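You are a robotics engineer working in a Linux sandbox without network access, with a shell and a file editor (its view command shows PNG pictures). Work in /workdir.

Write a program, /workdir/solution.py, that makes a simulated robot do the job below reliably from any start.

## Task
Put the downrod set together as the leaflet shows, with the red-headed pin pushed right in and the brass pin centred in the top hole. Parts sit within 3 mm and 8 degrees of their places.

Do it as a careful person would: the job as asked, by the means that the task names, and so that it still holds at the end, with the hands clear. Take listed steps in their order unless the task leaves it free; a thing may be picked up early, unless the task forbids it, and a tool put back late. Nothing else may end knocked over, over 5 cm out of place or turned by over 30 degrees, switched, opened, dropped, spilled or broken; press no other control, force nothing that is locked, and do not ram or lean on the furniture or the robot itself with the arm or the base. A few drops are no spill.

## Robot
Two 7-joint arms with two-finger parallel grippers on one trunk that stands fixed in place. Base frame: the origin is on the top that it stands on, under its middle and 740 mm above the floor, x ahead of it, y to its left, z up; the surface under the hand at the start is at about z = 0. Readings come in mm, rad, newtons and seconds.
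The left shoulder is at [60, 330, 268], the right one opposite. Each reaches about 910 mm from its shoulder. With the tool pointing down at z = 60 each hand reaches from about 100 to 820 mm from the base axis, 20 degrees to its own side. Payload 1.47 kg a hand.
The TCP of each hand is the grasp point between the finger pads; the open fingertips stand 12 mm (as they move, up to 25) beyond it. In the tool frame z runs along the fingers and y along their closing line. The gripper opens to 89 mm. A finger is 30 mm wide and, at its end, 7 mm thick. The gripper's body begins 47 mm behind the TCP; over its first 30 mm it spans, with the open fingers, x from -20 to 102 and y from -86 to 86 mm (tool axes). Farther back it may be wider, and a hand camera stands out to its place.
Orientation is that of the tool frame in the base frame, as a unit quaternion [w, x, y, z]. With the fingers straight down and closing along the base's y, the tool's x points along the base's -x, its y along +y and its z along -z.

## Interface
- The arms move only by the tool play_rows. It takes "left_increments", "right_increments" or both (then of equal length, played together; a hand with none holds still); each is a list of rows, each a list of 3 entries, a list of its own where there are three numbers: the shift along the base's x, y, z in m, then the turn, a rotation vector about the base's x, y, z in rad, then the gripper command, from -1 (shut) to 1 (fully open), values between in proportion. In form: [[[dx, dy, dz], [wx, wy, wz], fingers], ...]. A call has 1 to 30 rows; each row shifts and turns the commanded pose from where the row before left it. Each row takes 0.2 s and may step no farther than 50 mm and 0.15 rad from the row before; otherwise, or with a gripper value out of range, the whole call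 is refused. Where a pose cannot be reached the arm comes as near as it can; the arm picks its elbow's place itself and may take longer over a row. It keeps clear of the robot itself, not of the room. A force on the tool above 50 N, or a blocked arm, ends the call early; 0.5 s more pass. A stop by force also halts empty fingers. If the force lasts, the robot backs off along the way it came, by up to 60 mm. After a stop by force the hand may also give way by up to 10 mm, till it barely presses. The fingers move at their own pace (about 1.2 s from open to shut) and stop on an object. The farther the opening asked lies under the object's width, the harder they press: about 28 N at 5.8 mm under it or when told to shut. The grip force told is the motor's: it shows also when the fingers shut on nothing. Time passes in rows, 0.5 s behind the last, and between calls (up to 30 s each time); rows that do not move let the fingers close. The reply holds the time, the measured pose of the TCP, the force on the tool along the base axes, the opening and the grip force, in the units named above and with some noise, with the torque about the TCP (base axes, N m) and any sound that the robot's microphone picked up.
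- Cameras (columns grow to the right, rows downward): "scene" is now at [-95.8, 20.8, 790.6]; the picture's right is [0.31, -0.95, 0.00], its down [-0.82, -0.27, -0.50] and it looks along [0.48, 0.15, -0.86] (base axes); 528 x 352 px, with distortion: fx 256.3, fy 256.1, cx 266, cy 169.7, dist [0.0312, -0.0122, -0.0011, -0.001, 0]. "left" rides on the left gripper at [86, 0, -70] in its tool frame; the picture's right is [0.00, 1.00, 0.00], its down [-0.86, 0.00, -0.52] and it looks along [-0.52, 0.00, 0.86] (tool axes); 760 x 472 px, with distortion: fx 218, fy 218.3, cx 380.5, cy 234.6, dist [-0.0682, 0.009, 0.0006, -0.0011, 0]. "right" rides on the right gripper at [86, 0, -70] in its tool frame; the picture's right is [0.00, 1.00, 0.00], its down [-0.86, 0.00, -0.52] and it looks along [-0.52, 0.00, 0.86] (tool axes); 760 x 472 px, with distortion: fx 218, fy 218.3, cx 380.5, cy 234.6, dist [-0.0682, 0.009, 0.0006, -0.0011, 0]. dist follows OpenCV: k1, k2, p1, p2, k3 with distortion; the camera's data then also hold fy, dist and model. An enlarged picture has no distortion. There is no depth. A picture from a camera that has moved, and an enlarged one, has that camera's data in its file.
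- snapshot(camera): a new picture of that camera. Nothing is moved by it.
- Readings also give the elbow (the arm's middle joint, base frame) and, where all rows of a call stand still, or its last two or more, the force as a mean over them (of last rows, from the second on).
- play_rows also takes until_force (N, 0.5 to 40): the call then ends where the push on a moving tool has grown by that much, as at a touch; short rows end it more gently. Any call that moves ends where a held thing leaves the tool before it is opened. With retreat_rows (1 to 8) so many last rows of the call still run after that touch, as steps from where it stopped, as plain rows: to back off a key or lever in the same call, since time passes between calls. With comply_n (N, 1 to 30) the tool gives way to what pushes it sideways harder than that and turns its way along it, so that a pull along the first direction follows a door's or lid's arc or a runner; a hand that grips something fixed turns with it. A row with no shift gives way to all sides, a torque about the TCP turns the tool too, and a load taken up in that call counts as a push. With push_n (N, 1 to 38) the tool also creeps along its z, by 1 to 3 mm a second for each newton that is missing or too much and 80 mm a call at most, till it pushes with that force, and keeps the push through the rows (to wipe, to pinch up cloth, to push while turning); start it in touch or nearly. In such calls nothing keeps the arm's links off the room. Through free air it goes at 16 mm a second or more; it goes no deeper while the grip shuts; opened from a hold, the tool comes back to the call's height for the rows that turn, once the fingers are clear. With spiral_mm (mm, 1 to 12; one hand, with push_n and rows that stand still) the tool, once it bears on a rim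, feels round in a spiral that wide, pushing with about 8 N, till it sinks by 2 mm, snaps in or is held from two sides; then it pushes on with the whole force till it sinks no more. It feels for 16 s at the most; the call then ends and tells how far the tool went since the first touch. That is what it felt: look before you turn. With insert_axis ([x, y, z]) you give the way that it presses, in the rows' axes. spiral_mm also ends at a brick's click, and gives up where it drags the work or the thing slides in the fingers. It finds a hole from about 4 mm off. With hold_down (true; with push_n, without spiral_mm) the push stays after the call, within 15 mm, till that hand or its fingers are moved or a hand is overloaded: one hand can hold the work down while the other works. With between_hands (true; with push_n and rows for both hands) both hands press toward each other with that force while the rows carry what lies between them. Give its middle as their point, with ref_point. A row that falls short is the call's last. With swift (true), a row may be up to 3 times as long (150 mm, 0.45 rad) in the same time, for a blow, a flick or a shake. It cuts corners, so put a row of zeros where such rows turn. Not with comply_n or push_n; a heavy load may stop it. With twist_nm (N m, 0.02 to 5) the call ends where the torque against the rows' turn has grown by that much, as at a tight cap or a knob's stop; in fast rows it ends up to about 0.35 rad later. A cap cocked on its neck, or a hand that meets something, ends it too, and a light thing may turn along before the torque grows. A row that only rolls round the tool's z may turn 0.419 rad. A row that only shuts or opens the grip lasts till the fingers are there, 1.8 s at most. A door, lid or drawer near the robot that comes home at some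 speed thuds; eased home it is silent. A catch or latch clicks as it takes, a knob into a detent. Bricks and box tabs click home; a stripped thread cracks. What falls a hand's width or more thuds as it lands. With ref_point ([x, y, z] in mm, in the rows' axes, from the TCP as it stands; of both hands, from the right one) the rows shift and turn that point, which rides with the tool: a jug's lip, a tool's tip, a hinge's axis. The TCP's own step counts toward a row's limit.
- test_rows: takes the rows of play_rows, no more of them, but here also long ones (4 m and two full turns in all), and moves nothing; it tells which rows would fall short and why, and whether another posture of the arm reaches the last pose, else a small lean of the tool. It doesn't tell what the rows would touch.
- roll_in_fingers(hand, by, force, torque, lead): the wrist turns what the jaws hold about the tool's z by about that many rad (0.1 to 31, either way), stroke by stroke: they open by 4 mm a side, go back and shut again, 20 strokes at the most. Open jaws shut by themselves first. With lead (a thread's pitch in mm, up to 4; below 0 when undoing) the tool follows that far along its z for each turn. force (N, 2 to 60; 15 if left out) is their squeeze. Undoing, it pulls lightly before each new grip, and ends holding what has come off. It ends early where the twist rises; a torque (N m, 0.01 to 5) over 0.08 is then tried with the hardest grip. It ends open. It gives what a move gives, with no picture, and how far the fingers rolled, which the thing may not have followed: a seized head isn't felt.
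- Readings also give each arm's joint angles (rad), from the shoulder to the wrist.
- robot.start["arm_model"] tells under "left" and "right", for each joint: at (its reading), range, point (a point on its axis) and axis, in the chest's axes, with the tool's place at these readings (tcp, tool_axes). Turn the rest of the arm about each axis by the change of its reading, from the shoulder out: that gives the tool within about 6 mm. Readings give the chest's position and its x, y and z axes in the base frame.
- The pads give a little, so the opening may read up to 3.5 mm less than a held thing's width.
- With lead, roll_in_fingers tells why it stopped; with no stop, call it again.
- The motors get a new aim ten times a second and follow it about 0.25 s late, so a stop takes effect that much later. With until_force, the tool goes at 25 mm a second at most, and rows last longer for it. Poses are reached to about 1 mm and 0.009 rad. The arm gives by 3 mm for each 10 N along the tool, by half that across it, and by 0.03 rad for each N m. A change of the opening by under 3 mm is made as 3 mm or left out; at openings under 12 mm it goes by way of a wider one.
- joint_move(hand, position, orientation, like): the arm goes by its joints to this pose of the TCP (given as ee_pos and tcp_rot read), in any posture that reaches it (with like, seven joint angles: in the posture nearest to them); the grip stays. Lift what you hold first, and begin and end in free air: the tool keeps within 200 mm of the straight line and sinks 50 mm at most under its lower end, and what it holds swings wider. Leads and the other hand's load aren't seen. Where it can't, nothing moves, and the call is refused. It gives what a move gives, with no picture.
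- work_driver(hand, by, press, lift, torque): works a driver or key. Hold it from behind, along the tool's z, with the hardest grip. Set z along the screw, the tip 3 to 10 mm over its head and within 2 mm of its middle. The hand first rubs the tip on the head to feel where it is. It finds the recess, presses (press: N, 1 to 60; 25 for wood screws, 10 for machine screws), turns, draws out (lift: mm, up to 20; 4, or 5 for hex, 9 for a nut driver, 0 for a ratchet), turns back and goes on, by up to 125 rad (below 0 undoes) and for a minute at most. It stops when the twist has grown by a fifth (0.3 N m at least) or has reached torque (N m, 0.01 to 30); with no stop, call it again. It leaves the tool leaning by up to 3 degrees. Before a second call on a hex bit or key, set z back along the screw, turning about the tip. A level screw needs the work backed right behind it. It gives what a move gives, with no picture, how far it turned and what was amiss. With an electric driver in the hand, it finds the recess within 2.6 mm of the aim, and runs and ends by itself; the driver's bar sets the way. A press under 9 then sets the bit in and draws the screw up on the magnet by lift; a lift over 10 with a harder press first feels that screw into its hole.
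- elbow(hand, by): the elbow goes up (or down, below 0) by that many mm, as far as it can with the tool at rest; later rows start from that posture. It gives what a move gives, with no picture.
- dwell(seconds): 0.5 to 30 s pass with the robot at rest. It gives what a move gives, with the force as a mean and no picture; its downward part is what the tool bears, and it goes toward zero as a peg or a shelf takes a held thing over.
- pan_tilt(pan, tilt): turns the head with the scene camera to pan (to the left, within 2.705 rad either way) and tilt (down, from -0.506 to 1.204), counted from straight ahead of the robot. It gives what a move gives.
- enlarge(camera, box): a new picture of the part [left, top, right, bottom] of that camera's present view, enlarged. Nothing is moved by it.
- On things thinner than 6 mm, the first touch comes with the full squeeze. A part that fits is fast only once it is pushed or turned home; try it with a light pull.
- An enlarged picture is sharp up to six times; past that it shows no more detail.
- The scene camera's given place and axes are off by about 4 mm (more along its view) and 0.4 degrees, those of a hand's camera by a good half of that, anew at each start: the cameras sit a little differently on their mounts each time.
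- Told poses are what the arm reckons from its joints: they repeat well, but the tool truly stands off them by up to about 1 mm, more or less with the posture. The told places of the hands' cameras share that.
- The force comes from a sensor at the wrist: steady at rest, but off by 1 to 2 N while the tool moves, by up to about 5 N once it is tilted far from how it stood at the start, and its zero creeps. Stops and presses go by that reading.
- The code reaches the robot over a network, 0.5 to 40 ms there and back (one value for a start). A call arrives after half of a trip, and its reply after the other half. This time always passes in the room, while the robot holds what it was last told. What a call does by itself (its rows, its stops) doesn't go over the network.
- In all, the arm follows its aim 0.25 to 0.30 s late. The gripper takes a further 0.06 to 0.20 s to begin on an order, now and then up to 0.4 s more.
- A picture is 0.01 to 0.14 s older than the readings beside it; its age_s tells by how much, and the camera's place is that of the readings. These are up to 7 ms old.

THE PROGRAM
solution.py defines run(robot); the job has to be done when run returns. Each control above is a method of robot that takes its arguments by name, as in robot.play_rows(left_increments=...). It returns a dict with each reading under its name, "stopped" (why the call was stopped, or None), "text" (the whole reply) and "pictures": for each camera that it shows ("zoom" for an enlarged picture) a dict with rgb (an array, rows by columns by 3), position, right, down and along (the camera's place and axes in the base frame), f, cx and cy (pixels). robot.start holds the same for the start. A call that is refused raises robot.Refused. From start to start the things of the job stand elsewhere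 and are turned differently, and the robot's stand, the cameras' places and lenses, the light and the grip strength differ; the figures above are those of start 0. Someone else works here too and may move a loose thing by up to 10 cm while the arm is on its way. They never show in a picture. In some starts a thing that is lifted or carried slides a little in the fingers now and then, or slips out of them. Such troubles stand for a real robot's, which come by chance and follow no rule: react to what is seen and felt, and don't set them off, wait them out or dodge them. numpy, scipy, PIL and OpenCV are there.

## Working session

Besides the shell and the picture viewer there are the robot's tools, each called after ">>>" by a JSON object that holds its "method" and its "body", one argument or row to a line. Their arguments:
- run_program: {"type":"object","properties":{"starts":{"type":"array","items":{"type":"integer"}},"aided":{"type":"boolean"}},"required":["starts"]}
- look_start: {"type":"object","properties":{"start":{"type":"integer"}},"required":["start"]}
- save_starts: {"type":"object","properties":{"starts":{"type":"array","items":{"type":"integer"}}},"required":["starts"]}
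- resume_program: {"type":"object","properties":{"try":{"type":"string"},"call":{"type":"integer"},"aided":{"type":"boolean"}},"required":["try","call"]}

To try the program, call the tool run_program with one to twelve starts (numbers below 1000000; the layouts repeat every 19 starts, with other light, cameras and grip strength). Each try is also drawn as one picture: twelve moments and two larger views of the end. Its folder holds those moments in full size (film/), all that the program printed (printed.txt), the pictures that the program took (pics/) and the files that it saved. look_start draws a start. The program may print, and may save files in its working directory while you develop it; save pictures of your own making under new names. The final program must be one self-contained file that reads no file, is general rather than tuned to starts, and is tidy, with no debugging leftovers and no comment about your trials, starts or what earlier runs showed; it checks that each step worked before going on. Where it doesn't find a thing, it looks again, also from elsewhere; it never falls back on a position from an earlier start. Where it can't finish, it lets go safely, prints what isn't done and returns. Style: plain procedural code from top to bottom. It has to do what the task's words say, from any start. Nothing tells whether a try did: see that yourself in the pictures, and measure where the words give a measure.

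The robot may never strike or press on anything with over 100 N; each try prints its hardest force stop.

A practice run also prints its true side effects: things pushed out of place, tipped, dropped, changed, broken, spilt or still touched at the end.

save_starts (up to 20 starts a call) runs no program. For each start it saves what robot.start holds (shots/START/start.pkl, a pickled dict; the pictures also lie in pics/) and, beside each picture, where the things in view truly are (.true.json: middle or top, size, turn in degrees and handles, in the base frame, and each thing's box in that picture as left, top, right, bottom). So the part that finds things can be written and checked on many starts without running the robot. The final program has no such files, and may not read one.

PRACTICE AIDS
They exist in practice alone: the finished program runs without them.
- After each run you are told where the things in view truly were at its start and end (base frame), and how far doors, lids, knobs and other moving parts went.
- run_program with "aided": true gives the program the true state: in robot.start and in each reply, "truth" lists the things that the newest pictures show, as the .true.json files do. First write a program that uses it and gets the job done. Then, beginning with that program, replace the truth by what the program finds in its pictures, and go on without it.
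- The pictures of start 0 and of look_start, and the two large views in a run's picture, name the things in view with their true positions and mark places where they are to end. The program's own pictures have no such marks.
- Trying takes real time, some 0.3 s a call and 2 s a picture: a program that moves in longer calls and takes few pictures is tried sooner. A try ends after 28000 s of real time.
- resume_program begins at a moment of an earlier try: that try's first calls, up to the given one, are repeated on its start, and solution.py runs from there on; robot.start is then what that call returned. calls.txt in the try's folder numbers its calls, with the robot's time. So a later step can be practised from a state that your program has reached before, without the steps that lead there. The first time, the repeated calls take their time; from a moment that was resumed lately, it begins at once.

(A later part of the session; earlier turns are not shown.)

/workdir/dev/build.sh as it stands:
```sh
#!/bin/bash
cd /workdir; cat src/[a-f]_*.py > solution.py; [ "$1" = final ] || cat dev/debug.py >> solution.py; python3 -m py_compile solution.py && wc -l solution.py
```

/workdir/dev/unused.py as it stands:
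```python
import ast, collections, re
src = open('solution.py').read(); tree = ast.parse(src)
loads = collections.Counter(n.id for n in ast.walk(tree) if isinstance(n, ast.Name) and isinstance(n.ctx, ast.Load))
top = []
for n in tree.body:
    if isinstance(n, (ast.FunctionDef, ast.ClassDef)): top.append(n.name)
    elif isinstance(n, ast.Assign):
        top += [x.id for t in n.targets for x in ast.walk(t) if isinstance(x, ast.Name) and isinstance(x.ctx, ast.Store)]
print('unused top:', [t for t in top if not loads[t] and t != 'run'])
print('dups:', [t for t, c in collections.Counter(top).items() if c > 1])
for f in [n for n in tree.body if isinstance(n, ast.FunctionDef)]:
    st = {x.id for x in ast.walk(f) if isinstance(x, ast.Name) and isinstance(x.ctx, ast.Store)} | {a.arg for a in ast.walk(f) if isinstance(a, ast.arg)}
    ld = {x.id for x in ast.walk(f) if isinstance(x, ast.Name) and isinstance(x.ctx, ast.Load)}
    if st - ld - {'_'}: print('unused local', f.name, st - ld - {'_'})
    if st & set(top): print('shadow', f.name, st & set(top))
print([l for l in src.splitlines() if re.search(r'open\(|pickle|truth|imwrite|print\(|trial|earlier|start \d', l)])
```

>>> {"method": "resume_program", "body": {
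  "try": "069_start367",
  "call": 155
}}

```text
start 367: the program crashed; ended at 238 s after 17 calls; force stops 0; side effects: none; picture: runs/071_start367/film.png
truly, at the start (base frame, mm): motor coupling middle [439.0, -144.0, 18.0], turned 145.0 degrees; short downrod middle [223.0, 18.0, 73.0], turned -15.0 degrees; red-headed pin middle [322.0, -409.0, 5.0], turned 17.0 degrees; coupling cover middle [184.0, -272.0, 23.0], turned -127.0 degrees; trim ring middle [320.0, -35.0, 6.0], turned -58.0 degrees; ceiling cup middle [525.0, -385.0, 23.0], turned 124.0 degrees; hanger ball middle [557.0, -522.0, 15.0], turned 147.0 degrees; brass pin middle [310.0, -244.0, 3.0], turned 155.0 degrees; downrod leaflet middle [491.0, 63.0, 133.0], turned -46.0 degrees
truly, at the end (base frame, mm): motor coupling middle [181.0, -119.0, 18.0], turned 162.0 degrees; short downrod middle [181.0, -119.0, 78.0], turned -20.0 degrees; red-headed pin middle [37.0, -39.0, 28.0], turned 31.0 degrees; coupling cover middle [184.0, -272.0, 23.0], turned -127.0 degrees; trim ring middle [320.0, -35.0, 6.0], turned -58.0 degrees; ceiling cup middle [525.0, -385.0, 23.0], turned 124.0 degrees; brass pin middle [310.0, -244.0, 3.0], turned 155.0 degrees; downrod leaflet middle [491.0, 63.0, 133.0], turned -46.0 degrees
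Traceback (most recent call last):
  File "solution.py", line 2209, in run
    try: _run(robot)
         ~~~~^^^^^^^
  File "solution.py", line 2232, in _run
    search(robot,['cover','ring','cup','ball','brass','rest'])
    ~~~~~~^^^^^^^^^^^^^^^^^^^^^^^^^^^^^^^^^^^^^^^^^^^^^^^^^^^^
  File "solution.py", line 1199, in search
    if go(robot, hand, (place + push * away, tool_axes(twist + more))):
       ~~^^^^^^^^^^^^^^^^^^^^^^^^^^^^^^^^^^^^^^^^^^^^^^^^^^^^^^^^^^^^^
  File "solution.py", line 2214, in go
    n=len(_TXT); ok=_go(robot,hand,goal,then)
                    ~~~^^^^^^^^^^^^^^^^^^^^^^
  File "solution.py", line 1008, in go
    return travel(robot, hand, goal, then)
  File "solution.py", line 2196, in travel
    ok=_travel(robot,hand,goal,then); q=np.round(now[hand+'_joint angles'],1)
  File "solution.py", line 996, in travel
    play(robot, hand, path)
    ~~~~^^^^^^^^^^^^^^^^^^^
  File "solution.py", line 2167, in play
    try: return _play(robot,hand,path,**o)
                ~~~~~^^^^^^^^^^^^^^^^^^^^^
  File "solution.py", line 951, in play
    raise Setback(f"the {TITLES[name]} slipped out of the fingers")
<run_path>.Setback: the red-headed pin slipped out of the fingers
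```

```bash
cd /workdir && d=$(ls -d runs/07*_start367 | tail -1); grep -v "  fit " $d/log.txt | cut -c1-200 | head -30; dev/build.sh final; cmp solution.py dev/final_070.py && echo clean
```

```text
 228.1 r search<run 25 [350.1   0.6 379.8] yaw 0 lean 0 F [0.4, 0.1, -0.1] w 12.4 q [ 0.6 -0.1  0.2  1.7  0.   1.5  0.8]  
 228.1   scan # 0 {'ring': [318.0, -36.0], 'cover': [184.0, -272.0], 'brass': [309.0, -243.0]} (array([ 433.5 , -304.27]), 45)
 228.1   no way right [350. 280. 380.] yaw 0 strain 23 room -91.2 from room 30.0
 228.1   no way right [350. 280. 380.] yaw 57 strain 22 room -109.4 from room 30.0
 228.1   no way right [350. 280. 380.] yaw -57 strain 24 room -56.8 from room 30.0
 228.1   no way right [319.94 216.78 380.  ] yaw 0 strain 7 room -25.5 from room 30.0
 228.1   no way right [319.94 216.78 380.  ] yaw 57 strain 6 room -43.7 from room 30.0
 228.1   unreachable (row 8: the arm would meet the other arm/9) right [319.94 216.78 380.  ] yaw -57 lean 0
 228.1   unreachable (row 8: the arm would meet the other arm/9) right [319.94 216.78 380.  ] yaw -57 lean 0
 228.1   unreachable (row 8: the arm would meet the other arm/9) right [319.94 216.78 380.  ] yaw -57 lean 0
 232.6 r search<run 12 [ 350.  -279.7  380. ] yaw 0 lean 0 F [0.1, -0.2, 0.3] w 12.4 q [ 0.5 -0.6 -0.2  2.1 -0.1  1.6  0.3]  
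 232.6   scan # 1 {'ring': [318.0, -37.0], 'cover': [184.0, -273.0], 'brass': [309.0, -245.0], 'cup': [523.0, -384.0]} (array([ 432.81, -307.46]), 45)
 236.1 r search<run 8 [ 250.1 -120.6  259.7] yaw -0 lean 0 F [0.1, -0.3, 0.2] w 11.9 q [ 0.6 -0.7  0.2  2.5  0.1  1.3  0.7]  
 236.1   scan # 2 {'ring': [318.0, -37.0], 'cover': [184.0, -272.0], 'brass': [309.0, -245.0]} (array([ 432.81, -307.46]), 45)
 238.2 r search<run 9 [266.7 -25.5 259.7] yaw -0 lean 0 F [0.2, -0.5, -0.2] w 0.0 q [ 0.6 -0.4  0.3  2.3  0.1  1.2  0.9] stopped in row 4 (right hand): the held thing left the tool; the commanded pose
2135 solution.py
clean
```

```bash
cd /workdir && dev/build.sh final; cmp solution.py dev/final_070.py && echo same; wc -l solution.py; python3 dev/unused.py; awk 'length>120' solution.py; cat dev/tail367.py; ls runs | tail -5
```

```text
2135 solution.py
same
2135 solution.py
unused top: []
dups: []
['            print(setback)', '        print(f"Nothing is done: {setback}")', '            print(f"{TITLES[to_do[0]]}: {setback}")', '    print("Not done: " + ", ".join(TITLES[name] for name in to_do) if to_do else "The downrod set is together.")']

def _run(robot):
    now.update(robot.dwell(seconds=0.5))
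    for h in SIDE:
        aim[h],jaws[h]=pose_of(h),20.
        cameras[h]=dict(lens=plain_view(robot.snapshot(camera=h)['pictures'][h]),known=True,tilt=np.zeros(3),shift=np.zeros(3),mount=np.zeros(6))
    jaws['right']=0.; parked.add('left'); world['leaflet']=np.array([429.0526315789474, -4.0, 0.0]),np.array([[0.7144210340559303, -0.6997160753466047, 0.0], [0.6997160753466047, 0.7144210340559303, 0.0], [0.0, 0.0, 1.0]])
    o=np.array([181.,-119,0.]); A=turn(UP*np.radians(162)); parts.update(coupling=(o,A),rod=(o+5*UP,A)); fitted.extend(['coupling','rod']); measured.add('coupling')
    world['holder']=np.array([223.,18,0])
    held['right']='red',(np.array([-56,0,22.]),turn([0,np.pi/2,0])); holds['right']=dict(width=now['right_grip_width'],direct=False,inside=False)
    search(robot,['cover','ring','cup','ball','brass','rest'])
    put_down(robot,'right'); print('put down; lost',lost,'held',list(held))
    h=fetch(robot,'red'); print('fetched',h,holds[h]); put_down(robot,h); finish(robot)
069_start367
069_start368
070_start355
070_start367
071_start367
```

```bash
cd /workdir && diff dev/final_068.py dev/final_070.py
```

```text
498c498,499
<     found.update(dark=plain & (light < 0.7) & (g < 1.3 * r), pale=plain & (light > 0.6))
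---
>     glossy_brown = (r > 1.12 * b) & (r > 1.07 * g)
>     found.update(dark=plain & ((light < 0.7) & (g < 1.3 * r) | glossy_brown), pale=plain & (light > 0.6))
1574a1576
>     A part that has swung round in the fingers is let go where it first touches.
1596c1598
<     fit_load(robot, hand)
---
>     seat_known = fit_load(robot, hand)
1600c1602,1603
<     if not feel(robot, hand, goal, force=4) and aim[hand][0][2] > goal[0][2] + 5:
---
>     early = not feel(robot, hand, goal, force=4) and aim[hand][0][2] > goal[0][2] + 5
>     if early and seat_known:
1604c1607
<     if option["tilt"] > 0 or sink > 3.5:
---
>     if early or option["tilt"] > 0 or sink > 3.5:
```

```bash
cd /workdir && sed -n 1565,1625p solution.py; grep -n "^def " solution.py | awk -F'def ' '{print $2}' | cut -d'(' -f1 | tr '\n' ' '
```

```text
    return (flat(spot - axes @ middle_of(name, seat)) + height * UP, axes), height - load


def drawn_back(pose):
    return shifted(pose, -80 * pose[1][:, 2])


def put_down(robot, hand, rating=None):
    """Sets the held part on a free spot; one that had fallen over as near to upright as the table allows.

    A cup held in its hole is laid on its side, and rolls upright as the fingers are drawn back.
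    A part that has swung round in the fingers is let go where it first touches.
    rating tells a further cost for a spot and a bearing of the part's x; pins are laid along the base's x."""
    fit_load(robot, hand)
    (name, seat), inside = held[hand], holds[hand]["inside"]
    along, needed = bearing((tool_axes(0) @ seat[1])[:, 2 if name in PINS else 0]), abs(righting(hand))
    limits = [0.9, 0.7] if inside else [np.pi] + [limit for limit in (1.42, 1.3, 1.1, 0.9, 0.7, 0.5) if limit < needed]
    options, points, obstacles = [], hand_points(gap_of(hand) + 10), obstacles_but()
    for (spot, cramped), angle in itertools.product(free_spots(name, aim[hand][0]), np.arange(12) * np.pi / 12):
        rated = 0.6 * cramped + (rating(spot, angle) if rating else 0)
        for way, limit in itertools.product((angle, angle + np.pi), limits):
            goal, sink = resting(hand, spot, way - along, limit)
            poses = [goal, drawn_back(goal)] if inside else [goal]
            askew, tilt = dict(brass=abs(np.sin(way)), red=abs(way - np.pi)).get(name, 0), max(needed - limit, 0)
            falls_back = tilt > 2.1
            cost = (rated + max(strain(hand, pose) for pose in poses) + 25 * askew + sink
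                    + dict(rod=300, ball=25).get(name, 70) * tilt + 150 * falls_back)
            if cost < np.inf and sink < 14 and clearance(poses, points, obstacles) > 6:
                options.append(dict(cost=cost, hand=hand, goal=shifted(goal, 55 * UP), then=poses,
                                    plan=(spot, way - along, limit), tilt=tilt))
    option = first_reached(robot, options)
    if option is None:
        raise Setback(f"there is no place to put the {TITLES[name]}")
    seat_known = fit_load(robot, hand)
    goal, sink = resting(hand, *option["plan"])
    way_out[hand] = shifted(goal, 60 * UP)
    move(robot, hand, shifted(goal, 50 * UP))
    early = not feel(robot, hand, goal, force=4) and aim[hand][0][2] > goal[0][2] + 5
    if early and seat_known:
        barred.append((hand, goal))
        raise Setback(f"the {TITLES[name]} met something above the table")
    let_go(robot, hand, 10)
    if early or option["tilt"] > 0 or sink > 3.5:
        forget(name)
    if inside:
        way_out[hand] = drawn_back(aim[hand])
    back_off(robot, hand)


def make_room(robot, name, poses, points):
    """Moves the loose part that is most in the way of a hand in these poses; False if there is none."""
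    loose = [rival for rival in parts if rival not in fitted + [name]]
    placed = np.vstack([origin + points @ axes.T for origin, axes in poses])
    rooms = [box_gaps(placed, np.array(boxes_of(rival, parts[rival]))).min() for rival in loose]
    if min(rooms, default=30) > 10 or world.get("clearing"):
        return False
    world["clearing"] = True
    try:
        put_down(robot, pick(robot, loose[np.argmin(rooms)]))
    finally:
        world["clearing"] = False
turn turn_between unit wrap heading bearing flat apart align axes_along compose relative shifted unlike circle block solid gap_to skin_of middle_of upright reversed_pose cross_hole wire_frame project on_plane in_picture sample gradients edge_across edges soft behind screened hole_rims outline traced match misfit fit hole_evidence spun quartered leaflet_face find_leaflet blot open_table colours circle_mean find_standing blobs find_rod lying find_pin find_rest coarse grounded any_attitude find_fallen fingertip tool_axes yaw_of pose_of gap_of other forget crust hand_points laden_points obstacles_but boxes_of box_gaps wall_gap leaflet_gap clearance room_for twist_of outward wrist_room elbow_room roomy strain straight swing ascent routes rows_for reachable play move feel steady_force grip back_off travel go unwind park plain_view mounted hand_view zoom look calibrate scan reluctance hands_for search sighting near_rest belly floor_under settled measure standing_grasps pin_grasps tipped_cup_grasps fallen_grasps grasps first_reached approach close_in pick take fit_load measure_load tool_for let_go free_spots righting resting drawn_back put_down make_room rakes rake fetch begin tool_at lanes awkwardness set_coupling fit_rod check_rod lower rod_top refit_coupling refit_rod measure_set thread check_seat hole_of refit_hole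 feed fit_pin pin_offset check_pin retreat recover do_step finish run 
```

>>> {"method": "run_program", "body": {
  "starts": [369,370,371,372,373,374,375,376,377,378,379,380]
}}

```text
start 369: the program ran to its end; ended at 539 s after 377 calls; force stops 0; side effects: none; picture: runs/072_start369/film.png
truly, at the start (base frame, mm): motor coupling middle [310.0, 264.0, 18.0], turned -53.0 degrees; short downrod middle [320.0, 505.0, 73.0], turned -60.0 degrees; red-headed pin middle [207.0, -13.0, 5.0], turned 39.0 degrees; coupling cover middle [125.0, 441.0, 23.0], turned 2.0 degrees; trim ring middle [149.0, 225.0, 6.0], turned -144.0 degrees; ceiling cup middle [366.0, 85.0, 23.0], turned -73.0 degrees; hanger ball middle [426.0, 275.0, 15.0], turned 72.0 degrees; brass pin middle [100.0, 150.0, 3.0], turned 90.0 degrees; downrod leaflet middle [592.0, 300.0, 133.0], turned -93.0 degrees
truly, at the end (base frame, mm): motor coupling middle [234.0, -151.0, 18.0], turned -75.0 degrees; short downrod middle [234.0, -151.0, 78.0], turned 106.0 degrees; red-headed pin middle [233.0, -145.0, 22.0], turned 105.0 degrees; coupling cover middle [234.0, -151.0, 29.0], turned -135.0 degrees; trim ring middle [234.0, -150.0, 58.0], turned -114.0 degrees; ceiling cup middle [233.0, -150.0, 86.0], turned -178.0 degrees; hanger ball middle [234.0, -150.0, 81.0], turned 74.0 degrees; brass pin middle [234.0, -150.0, 133.0], turned 106.0 degrees; downrod leaflet middle [592.0, 300.0, 133.0], turned -93.0 degrees
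ceiling cup: the fingers closed to 0 mm, not on the ceiling cup
The downrod set is together.

start 370: the program ran to its end; ended at 544 s after 371 calls; force stops 0; side effects: none; picture: runs/072_start370/film.png
truly, at the start (base frame, mm): motor coupling middle [112.0, -138.0, 18.0], turned 145.0 degrees; short downrod middle [370.0, 255.0, 73.0], turned -60.0 degrees; red-headed pin middle [262.0, -124.0, 16.0], turned -90.0 degrees; coupling cover middle [494.0, 356.0, 23.0], turned 30.0 degrees; trim ring middle [218.0, 241.0, 6.0], turned 129.0 degrees; ceiling cup middle [184.0, 63.0, 23.0], turned 36.0 degrees; hanger ball middle [447.0, 3.0, 15.0], turned -70.0 degrees; brass pin middle [305.0, 57.0, 3.0], turned -42.0 degrees; downrod leaflet middle [617.0, 3.0, 133.0], turned -90.0 degrees
truly, at the end (base frame, mm): motor coupling middle [410.0, 111.0, 18.0], turned 165.0 degrees; short downrod middle [410.0, 111.0, 78.0], turned -15.0 degrees; red-headed pin middle [405.0, 113.0, 22.0], turned 164.0 degrees; coupling cover middle [410.0, 111.0, 29.0], turned 1.0 degrees; trim ring middle [410.0, 111.0, 58.0], turned 134.0 degrees; ceiling cup middle [411.0, 111.0, 86.0], turned 66.0 degrees; hanger ball middle [410.0, 111.0, 81.0], turned 6.0 degrees; brass pin middle [411.0, 111.0, 133.0], turned -15.0 degrees
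brass pin: the brass pin slipped out of the fingers
The downrod set is together.

start 371: the program ran to its end; ended at 499 s after 358 calls; force stops 0; side effects: none; picture: runs/072_start371/film.png
truly, at the start (base frame, mm): motor coupling middle [272.0, 62.0, 18.0], turned -144.0 degrees; short downrod middle [370.0, 255.0, 73.0], turned -60.0 degrees; red-headed pin middle [355.0, 8.0, 5.0], turned 95.0 degrees; coupling cover middle [401.0, -132.0, 23.0], turned 48.0 degrees; trim ring middle [118.0, 198.0, 6.0], turned 38.0 degrees; ceiling cup middle [213.0, -337.0, 23.0], turned -82.0 degrees; hanger ball middle [384.0, -278.0, 15.0], turned 34.0 degrees; brass pin middle [261.0, -54.0, 3.0], turned -43.0 degrees; downrod leaflet middle [581.0, -36.0, 133.0], turned -86.0 degrees
truly, at the end (base frame, mm): motor coupling middle [263.0, 107.0, 18.0], turned -105.0 degrees; short downrod middle [263.0, 108.0, 78.0], turned -103.0 degrees; red-headed pin middle [264.0, 113.0, 22.0], turned 77.0 degrees; coupling cover middle [263.0, 108.0, 29.0], turned 71.0 degrees; trim ring middle [262.0, 108.0, 58.0], turned 49.0 degrees; ceiling cup middle [262.0, 109.0, 86.0], turned 98.0 degrees; hanger ball middle [263.0, 108.0, 81.0], turned 77.0 degrees; brass pin middle [262.0, 108.0, 133.0], turned 77.0 degrees
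The downrod set is together.

start 372: the program ran to its end; ended at 505 s after 364 calls; force stops 0; side effects: none; picture: runs/072_start372/film.png
truly, at the start (base frame, mm): motor coupling middle [137.0, -241.0, 18.0], turned 30.0 degrees; short downrod middle [152.0, 88.0, 73.0], turned -15.0 degrees; red-headed pin middle [211.0, -294.0, 5.0], turned -128.0 degrees; coupling cover middle [195.0, -91.0, 23.0], turned -93.0 degrees; trim ring middle [288.0, 4.0, 6.0], turned -46.0 degrees; ceiling cup middle [517.0, -367.0, 23.0], turned 84.0 degrees; hanger ball middle [466.0, -169.0, 15.0], turned -73.0 degrees; brass pin middle [395.0, -121.0, 3.0], turned 17.0 degrees; downrod leaflet middle [526.0, 68.0, 133.0], turned -44.0 degrees
truly, at the end (base frame, mm): motor coupling middle [352.0, -28.0, 18.0], turned 30.0 degrees; short downrod middle [352.0, -28.0, 78.0], turned 30.0 degrees; red-headed pin middle [347.0, -31.0, 22.0], turned -150.0 degrees; coupling cover middle [352.0, -28.0, 29.0], turned -94.0 degrees; trim ring middle [352.0, -28.0, 58.0], turned -133.0 degrees; ceiling cup middle [353.0, -29.0, 86.0], turned 129.0 degrees; hanger ball middle [352.0, -28.0, 81.0], turned -28.0 degrees; brass pin middle [352.0, -28.0, 133.0], turned -149.0 degrees; downrod leaflet middle [526.0, 68.0, 133.0], turned -44.0 degrees
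The downrod set is together.

start 373: the program ran to its end; ended at 557 s after 376 calls; force stops 0; side effects: none; picture: runs/072_start373/film.png
truly, at the start (base frame, mm): motor coupling middle [412.0, 195.0, 18.0], turned -180.0 degrees; short downrod middle [370.0, 455.0, 73.0], turned -60.0 degrees; red-headed pin middle [80.0, 72.0, 5.0], turned 62.0 degrees; coupling cover middle [169.0, 128.0, 23.0], turned 176.0 degrees; trim ring middle [247.0, 284.0, 6.0], turned 112.0 degrees; ceiling cup middle [288.0, -125.0, 23.0], turned -161.0 degrees; hanger ball middle [347.0, 285.0, 15.0], turned -172.0 degrees; brass pin middle [367.0, 124.0, 3.0], turned -122.0 degrees; downrod leaflet middle [602.0, 229.0, 133.0], turned -94.0 degrees
truly, at the end (base frame, mm): motor coupling middle [370.0, -9.0, 18.0], turned 90.0 degrees; short downrod middle [370.0, -9.0, 78.0], turned -91.0 degrees; coupling cover middle [371.0, -9.0, 29.0], turned 167.0 degrees; trim ring middle [370.0, -9.0, 58.0], turned 70.0 degrees; ceiling cup middle [371.0, -9.0, 86.0], turned -173.0 degrees; hanger ball middle [371.0, -9.0, 81.0], turned 141.0 degrees; brass pin middle [370.0, -10.0, 133.0], turned -91.0 degrees
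The downrod set is together.

start 374: the program ran to its end; ended at 463 s after 332 calls; force stops 0; side effects: none; picture: runs/072_start374/film.png
truly, at the start (base frame, mm): motor coupling middle [353.0, -120.0, 18.0], turned -72.0 degrees; short downrod middle [370.0, 155.0, 73.0], turned -60.0 degrees; red-headed pin middle [188.0, -163.0, 5.0], turned 27.0 degrees; coupling cover middle [283.0, 61.0, 23.0], turned -179.0 degrees; trim ring middle [138.0, 82.0, 6.0], turned 71.0 degrees; ceiling cup middle [222.0, -397.0, 23.0], turned -82.0 degrees; hanger ball middle [233.0, -89.0, 15.0], turned 157.0 degrees; brass pin middle [429.0, -201.0, 3.0], turned 5.0 degrees; downrod leaflet middle [598.0, -75.0, 133.0], turned -84.0 degrees
truly, at the end (base frame, mm): motor coupling middle [371.0, -71.0, 18.0], turned -91.0 degrees; short downrod middle [371.0, -71.0, 78.0], turned -91.0 degrees; red-headed pin middle [371.0, -65.0, 22.0], turned 89.0 degrees; coupling cover middle [371.0, -70.0, 29.0], turned 163.0 degrees; trim ring middle [371.0, -70.0, 58.0], turned 86.0 degrees; ceiling cup middle [371.0, -70.0, 86.0], turned 84.0 degrees; hanger ball middle [371.0, -70.0, 81.0], turned 132.0 degrees; brass pin middle [371.0, -71.0, 133.0], turned 90.0 degrees
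The downrod set is together.

start 375: the program ran to its end; ended at 542 s after 372 calls; force stops 0; side effects: none; picture: runs/072_start375/film.png
truly, at the start (base frame, mm): motor coupling middle [362.0, 53.0, 18.0], turned -4.0 degrees; short downrod middle [320.0, 455.0, 73.0], turned -60.0 degrees; red-headed pin middle [212.0, 76.0, 16.0], turned -90.0 degrees; coupling cover middle [207.0, 336.0, 23.0], turned -14.0 degrees; trim ring middle [250.0, 203.0, 6.0], turned -165.0 degrees; ceiling cup middle [118.0, 205.0, 23.0], turned -2.0 degrees; hanger ball middle [105.0, 61.0, 15.0], turned -130.0 degrees; brass pin middle [356.0, 189.0, 3.0], turned 53.0 degrees; downrod leaflet middle [554.0, 242.0, 133.0], turned -82.0 degrees
truly, at the end (base frame, mm): motor coupling middle [299.0, -68.0, 18.0], turned -60.0 degrees; short downrod middle [299.0, -68.0, 78.0], turned -61.0 degrees; red-headed pin middle [302.0, -72.0, 22.0], turned -61.0 degrees; coupling cover middle [299.0, -68.0, 29.0], turned -76.0 degrees; trim ring middle [299.0, -67.0, 58.0], turned 167.0 degrees; ceiling cup middle [299.0, -68.0, 86.0], turned 2.0 degrees; hanger ball middle [299.0, -67.0, 81.0], turned -145.0 degrees; brass pin middle [299.0, -68.0, 133.0], turned 118.0 degrees; downrod leaflet middle [554.0, 242.0, 133.0], turned -82.0 degrees
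brass pin: the brass pin slipped out of the fingers
The downrod set is together.

start 376: the program ran to its end; ended at 579 s after 396 calls; force stops 0; side effects: none; picture: runs/072_start376/film.png
truly, at the start (base frame, mm): motor coupling middle [367.0, 138.0, 18.0], turned -14.0 degrees; short downrod middle [320.0, 405.0, 73.0], turned -60.0 degrees; red-headed pin middle [203.0, -74.0, 5.0], turned -59.0 degrees; coupling cover middle [190.0, 187.0, 23.0], turned -55.0 degrees; trim ring middle [86.0, 153.0, 6.0], turned -11.0 degrees; ceiling cup middle [93.0, -118.0, 23.0], turned 94.0 degrees; hanger ball middle [383.0, -8.0, 15.0], turned 18.0 degrees; brass pin middle [274.0, 128.0, 3.0], turned -62.0 degrees; downrod leaflet middle [579.0, 168.0, 133.0], turned -92.0 degrees
truly, at the end (base frame, mm): motor coupling middle [310.0, -138.0, 18.0], turned -60.0 degrees; short downrod middle [310.0, -137.0, 78.0], turned -60.0 degrees; red-headed pin middle [312.0, -142.0, 22.0], turned -61.0 degrees; coupling cover middle [310.0, -138.0, 29.0], turned -73.0 degrees; trim ring middle [310.0, -138.0, 58.0], turned 17.0 degrees; ceiling cup middle [310.0, -137.0, 86.0], turned 109.0 degrees; hanger ball middle [310.0, -137.0, 81.0], turned 3.0 degrees; brass pin middle [309.0, -137.0, 133.0], turned -60.0 degrees
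The downrod set is together.

start 377: the program ran to its end; ended at 502 s after 342 calls; force stops 0; side effects: none; picture: runs/072_start377/film.png
truly, at the start (base frame, mm): motor coupling middle [382.0, 180.0, 18.0], turned 32.0 degrees; short downrod middle [320.0, 405.0, 73.0], turned -60.0 degrees; red-headed pin middle [208.0, 95.0, 5.0], turned 8.0 degrees; coupling cover middle [170.0, 389.0, 23.0], turned 109.0 degrees; trim ring middle [76.0, 192.0, 6.0], turned 88.0 degrees; ceiling cup middle [332.0, -98.0, 23.0], turned -153.0 degrees; hanger ball middle [142.0, -26.0, 15.0], turned -99.0 degrees; brass pin middle [216.0, 203.0, 3.0], turned 76.0 degrees; downrod leaflet middle [585.0, 65.0, 133.0], turned -94.0 degrees
truly, at the end (base frame, mm): motor coupling middle [350.0, 129.0, 18.0], turned 75.0 degrees; short downrod middle [350.0, 129.0, 78.0], turned -107.0 degrees; red-headed pin middle [351.0, 135.0, 22.0], turned 75.0 degrees; coupling cover middle [350.0, 129.0, 29.0], turned 66.0 degrees; trim ring middle [350.0, 130.0, 58.0], turned 139.0 degrees; ceiling cup middle [350.0, 129.0, 86.0], turned -77.0 degrees; hanger ball middle [350.0, 129.0, 81.0], turned -53.0 degrees; brass pin middle [350.0, 128.0, 133.0], turned -107.0 degrees
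coupling: the fingers closed to 0 mm, not on the coupling
The downrod set is together.

start 378: the program ran to its end; ended at 3416 s after 1819 calls; force stops 0; side effects: none; picture: runs/072_start378/film.png
truly, at the start (base frame, mm): motor coupling middle [191.0, 104.0, 18.0], turned 108.0 degrees; short downrod middle [370.0, 355.0, 73.0], turned -60.0 degrees; red-headed pin middle [172.0, -18.0, 5.0], turned 27.0 degrees; coupling cover middle [217.0, 219.0, 23.0], turned 30.0 degrees; trim ring middle [345.0, 209.0, 6.0], turned -10.0 degrees; ceiling cup middle [219.0, -118.0, 23.0], turned 66.0 degrees; hanger ball middle [424.0, 114.0, 15.0], turned -2.0 degrees; brass pin middle [333.0, 136.0, 3.0], turned -95.0 degrees; downrod leaflet middle [593.0, 36.0, 133.0], turned -98.0 degrees
truly, at the end (base frame, mm): 
ceiling cup: the ceiling cup slipped out of the fingers
ceiling cup: no hand can reach the ceiling cup
ceiling cup: no hand can reach the ceiling cup
ceiling cup: no hand can reach the ceiling cup
ceiling cup: no hand can reach the ceiling cup
ceiling cup: no hand can reach the ceiling cup
ceiling cup: no hand can reach the ceiling cup
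ceiling cup: no hand can reach the ceiling cup
ceiling cup: no hand can reach the ceiling cup
Not done: ceiling cup, hanger ball, brass pin

start 379: the program ran to its end; ended at 538 s after 380 calls; force stops 0; side effects: none; picture: runs/072_start379/film.png
truly, at the start (base frame, mm): motor coupling middle [323.0, -20.0, 18.0], turned 124.0 degrees; short downrod middle [370.0, 255.0, 73.0], turned -60.0 degrees; red-headed pin middle [158.0, -212.0, 5.0], turned 130.0 degrees; coupling cover middle [145.0, 72.0, 23.0], turned 5.0 degrees; trim ring middle [416.0, 322.0, 6.0], turned -20.0 degrees; ceiling cup middle [370.0, -281.0, 23.0], turned 81.0 degrees; hanger ball middle [252.0, 73.0, 15.0], turned 74.0 degrees; brass pin middle [332.0, -117.0, 6.0], turned -94.0 degrees; downrod leaflet middle [608.0, 120.0, 133.0], turned -98.0 degrees
truly, at the end (base frame, mm): motor coupling middle [370.0, 25.0, 18.0], turned -120.0 degrees; short downrod middle [370.0, 25.0, 78.0], turned -120.0 degrees; coupling cover middle [370.0, 25.0, 29.0], turned 46.0 degrees; trim ring middle [370.0, 25.0, 58.0], turned -77.0 degrees; ceiling cup middle [369.0, 25.0, 86.0], turned 170.0 degrees; hanger ball middle [370.0, 25.0, 81.0], turned 120.0 degrees; brass pin middle [370.0, 26.0, 133.0], turned -121.0 degrees
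coupling: the coupling was not where it was expected
The downrod set is together.

start 380: the program ran to its end; ended at 495 s after 337 calls; force stops 0; side effects: none; picture: runs/072_start380/film.png
truly, at the start (base frame, mm): motor coupling middle [408.0, 221.0, 18.0], turned -171.0 degrees; short downrod middle [370.0, 405.0, 73.0], turned -60.0 degrees; red-headed pin middle [428.0, 70.0, 5.0], turned -121.0 degrees; coupling cover middle [204.0, 430.0, 23.0], turned 135.0 degrees; trim ring middle [300.0, 315.0, 6.0], turned 62.0 degrees; ceiling cup middle [410.0, -83.0, 23.0], turned -43.0 degrees; hanger ball middle [190.0, 142.0, 15.0], turned -90.0 degrees; brass pin middle [302.0, 54.0, 6.0], turned -131.0 degrees; downrod leaflet middle [613.0, 196.0, 133.0], turned -93.0 degrees
truly, at the end (base frame, mm): motor coupling middle [240.0, -162.0, 18.0], turned 120.0 degrees; short downrod middle [240.0, -162.0, 78.0], turned -60.0 degrees; red-headed pin middle [238.0, -157.0, 22.0], turned 119.0 degrees; coupling cover middle [240.0, -162.0, 29.0], turned 16.0 degrees; trim ring middle [240.0, -162.0, 58.0], turned 2.0 degrees; ceiling cup middle [240.0, -161.0, 86.0], turned -89.0 degrees; hanger ball middle [240.0, -162.0, 81.0], turned -90.0 degrees; brass pin middle [240.0, -161.0, 133.0], turned -60.0 degrees
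The downrod set is together.
```

View /workdir/runs/072_start378/film.png

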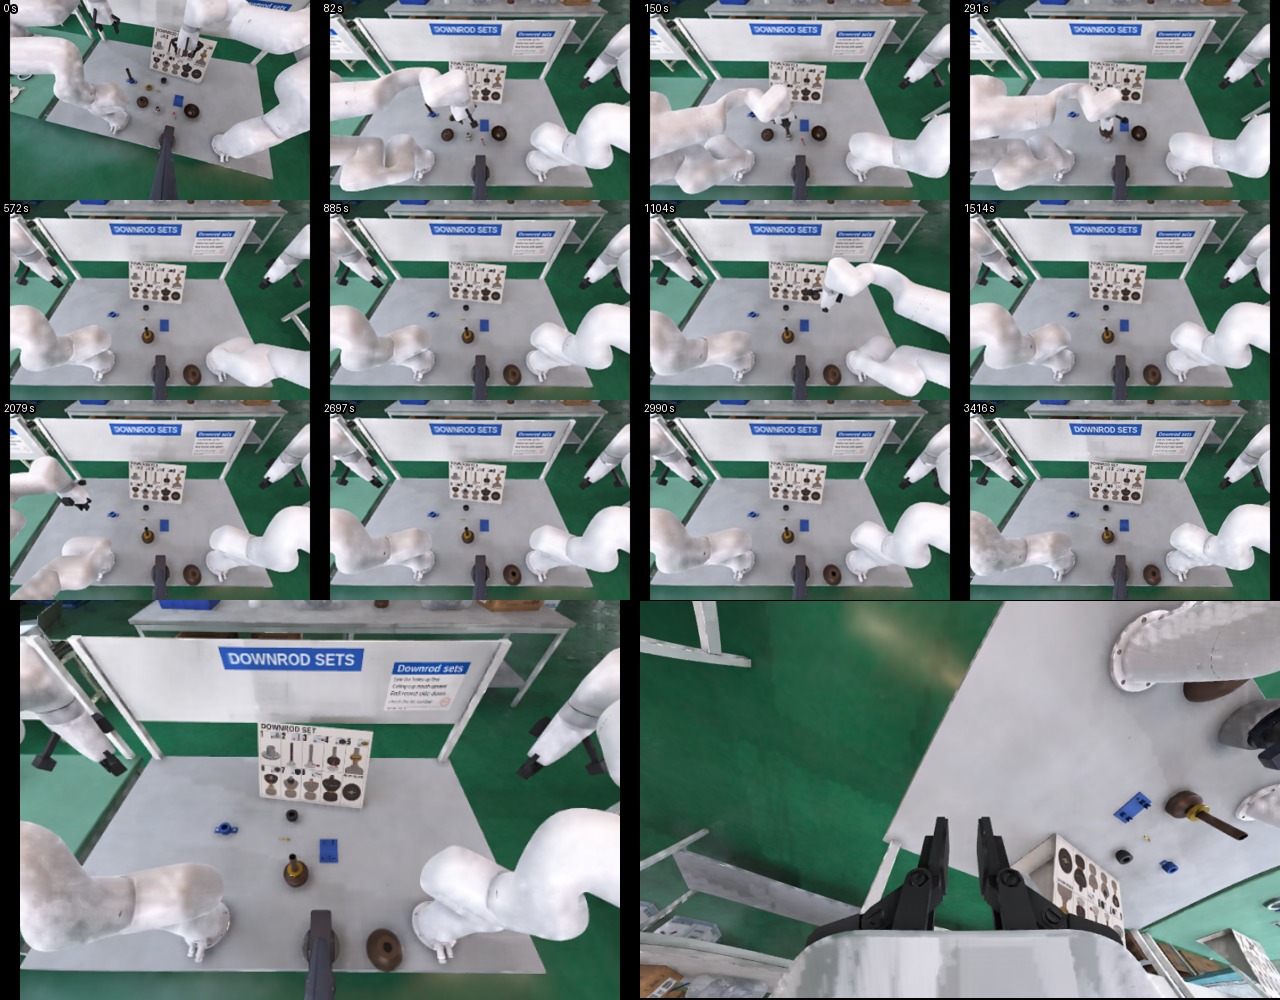

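```bash
cd /workdir && ls runs/072_start378 runs/072_start378/film; ls runs/072_start378/pics | wc -l; wc -l runs/072_start378/calls.txt; sed -n 225,330p runs/072_start378/calls.txt | cut -c1-150
```

```text
runs/072_start378:
calls.txt
film
film.png
pics
printed.txt
solution.py

runs/072_start378/film:
00_0s.png
01_82s.png
02_150s.png
03_291s.png
04_572s.png
05_885s.png
06_1104s.png
07_1514s.png
08_2079s.png
09_2697s.png
10_2990s.png
11_3416s.png
582
1819 runs/072_start378/calls.txt
225 319.5 s test_rows
226 322.5 s play_rows
227 322.5 s enlarge
228 322.7 s enlarge
229 324.6 s play_rows
230 326.4 s play_rows
231 329.1 s play_rows
232 332.5 s play_rows
233 334.2 s play_rows
234 336.4 s play_rows
235 336.4 s test_rows
236 340.4 s play_rows
237 340.4 s enlarge
238 340.6 s enlarge
239 341.6 s test_rows
240 343.8 s play_rows
241 343.8 s enlarge
242 344.7 s enlarge
243 345.5 s test_rows
244 347.2 s play_rows
245 348.1 s elbow
246 348.1 s enlarge
247 349.8 s play_rows
248 352.8 s play_rows
249 354.7 s play_rows
250 356.3 s play_rows
251 356.5 s test_rows
252 358.9 s play_rows
253 358.9 s test_rows
254 360.2 s play_rows
255 360.3 s enlarge
256 360.9 s test_rows
257 363.6 s play_rows
258 364.5 s elbow
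259 364.5 s enlarge
260 369.4 s test_rows
261 372.8 s play_rows
262 374.1 s elbow
263 374.1 s enlarge
264 374.8 s test_rows
265 380.6 s play_rows
266 380.6 s enlarge
267 381.3 s test_rows
268 384.7 s play_rows
269 384.7 s enlarge
270 388.7 s test_rows
271 392.1 s play_rows
272 393.4 s elbow
273 393.4 s enlarge
274 395.9 s test_rows
275 401.1 s play_rows
276 401.1 s test_rows
277 406.3 s play_rows
278 406.3 s enlarge
279 410.9 s test_rows
280 413.5 s play_rows
281 413.5 s enlarge
282 416.2 s test_rows
283 421.4 s play_rows
284 421.4 s test_rows
285 426.6 s play_rows
286 426.6 s enlarge
287 427.1 s test_rows
288 432.3 s play_rows
289 432.3 s test_rows
290 437.5 s play_rows
291 438.7 s elbow
292 438.7 s enlarge
293 439.1 s test_rows
294 444.3 s play_rows
295 444.3 s test_rows
296 449.5 s play_rows
297 450.6 s elbow
298 450.6 s enlarge
299 451.0 s test_rows
300 457.4 s play_rows
301 458.2 s elbow
302 458.3 s enlarge
303 459.0 s test_rows
304 461.7 s play_rows
305 461.7 s enlarge
306 462.3 s test_rows
307 467.5 s play_rows
308 467.5 s test_rows
309 472.7 s play_rows
310 472.7 s enlarge
311 475.3 s test_rows
312 480.6 s play_rows
313 480.6 s test_rows
314 485.7 s play_rows
315 485.8 s enlarge
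316 486.3 s test_rows
317 491.4 s play_rows
318 491.5 s test_rows
319 498.0 s play_rows
320 499.4 s play_rows
321 499.4 s enlarge
322 505.9 s test_rows
323 510.4 s play_rows
324 511.7 s elbow
325 511.7 s enlarge
326 516.3 s enlarge
327 518.6 s test_rows
328 523.7 s play_rows
329 523.7 s enlarge
330 530.2 s test_rows
```

```bash
cd /workdir && cat dev/sheet.py; ls runs/072_start378/pics | grep png | sed -n 60,110p | tr '\n' ' '; sed -n 1,140p src/a_head.py
```

```text
import sys,glob,re
from PIL import Image, ImageDraw
d,a,b=sys.argv[1],int(sys.argv[2]),int(sys.argv[3])
fs=[f for f in sorted(glob.glob(d+'/pics/*_zoom.png')) if a<=int(f.split('/')[-1][:3])<=b][:16]
T={int(l.split()[0]):l.split()[1] for l in open(d+'/calls.txt')}
w,h=380,236; M=Image.new('RGB',(w*4,h*((len(fs)+3)//4)))
for i,f in enumerate(fs):
    n=int(f.split('/')[-1][:3]); t=Image.open(f).convert('RGB').resize((w,h)); ImageDraw.Draw(t).text((5,5),f'{n} {T.get(n)}s',fill='yellow'); M.paste(t,((i%4)*w,(i//4)*h))
M.save('pics/sheet.png')
1286_zoom.png 1298_zoom.png 1302_zoom.png 1308_zoom.png 1313_zoom.png 1316_zoom.png 131_zoom.png 1321_zoom.png 1327_zoom.png 132_zoom.png 1333_zoom.png 1338_zoom.png 1341_zoom.png 1346_zoom.png 1351_zoom.png 1357_zoom.png 135_zoom.png 1370_zoom.png 1371_zoom.png 1375_zoom.png 1389_zoom.png 1393_zoom.png 1400_zoom.png 1405_zoom.png 1408_zoom.png 1413_zoom.png 1419_zoom.png 1425_zoom.png 1428_zoom.png 1431_zoom.png 1436_zoom.png 1441_zoom.png 1448_zoom.png 144_zoom.png 1453_zoom.png 1454_zoom.png 1457_zoom.png 1469_zoom.png 1473_zoom.png 1479_zoom.png 147_zoom.png 1484_zoom.png 1487_zoom.png 1492_zoom.png 1497_zoom.png 1503_zoom.png 1507_zoom.png 1510_zoom.png 1516_zoom.png 1521_zoom.png 1527_zoom.png """Puts the downrod set together: coupling, rod, red-headed pin, cover,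 ring, cup, ball, brass pin.

Lengths are in mm and angles in rad. A pose is a pair (origin, axes) in the base frame. Every part
is a solid of revolution about its z; it is measured by fitting its outline to a hand's picture.
"""
import functools
import itertools

import cv2
import numpy as np
from scipy.optimize import least_squares
from scipy.spatial.transform import Rotation

UP = np.array([0.0, 0.0, 1.0])
LEVEL = np.eye(3)


class Setback(Exception):
    """A step did not work out; the text says what was seen or felt."""


# ---------------------------------------------------------------- geometry

def turn(vector):
    return Rotation.from_rotvec(vector).as_matrix()


def turn_between(old, new):
    return Rotation.from_matrix(new @ old.T).as_rotvec()


def unit(v):
    return v / np.maximum(np.linalg.norm(v, axis=-1, keepdims=True), 1e-9)


def wrap(angle):
    return (angle + np.pi) % (2 * np.pi) - np.pi


def heading(angle):
    return np.stack([np.cos(angle), np.sin(angle), 0.0 * angle], -1)


def bearing(v):
    return np.arctan2(v[1], v[0])


def flat(point):
    return np.array([point[0], point[1], 0.0])


def apart(a, b):
    return np.hypot(a[0] - b[0], a[1] - b[1])


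def align(old, new):
    """The smallest turn that takes one direction to the other."""
    axis = np.cross(old, new)
    return turn(unit(axis) * np.arctan2(np.linalg.norm(axis), old @ new))


def axes_along(direction):
    """Axes with z along the direction and y level."""
    z = unit(direction)
    y = unit(np.cross(UP, z))
    return np.column_stack([np.cross(y, z), y, z])


def compose(outer, inner):
    return outer[0] + outer[1] @ inner[0], outer[1] @ inner[1]


def relative(frame, pose):
    return frame[1].T @ (pose[0] - frame[0]), frame[1].T @ pose[1]


def shifted(pose, by):
    return pose[0] + by, pose[1]


def unlike(a, b):
    """How far two poses are from each other, a turn counting as it moves a point 60 mm out."""
    return np.linalg.norm(a[0] - b[0]) + 60 * np.linalg.norm(turn_between(a[1], b[1]))


def circle(radius, z, count):
    return radius * heading(np.arange(count) * 2 * np.pi / count) + z * UP


def block(*spans, gap):
    """A grid of points that fills the box with these (low, high) spans."""
    lines = [np.linspace(a, b, int(np.ceil(abs(b - a) / gap)) + 1) for a, b in spans]
    return np.stack(np.meshgrid(*lines, indexing="ij"), -1).reshape(-1, len(spans))
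```

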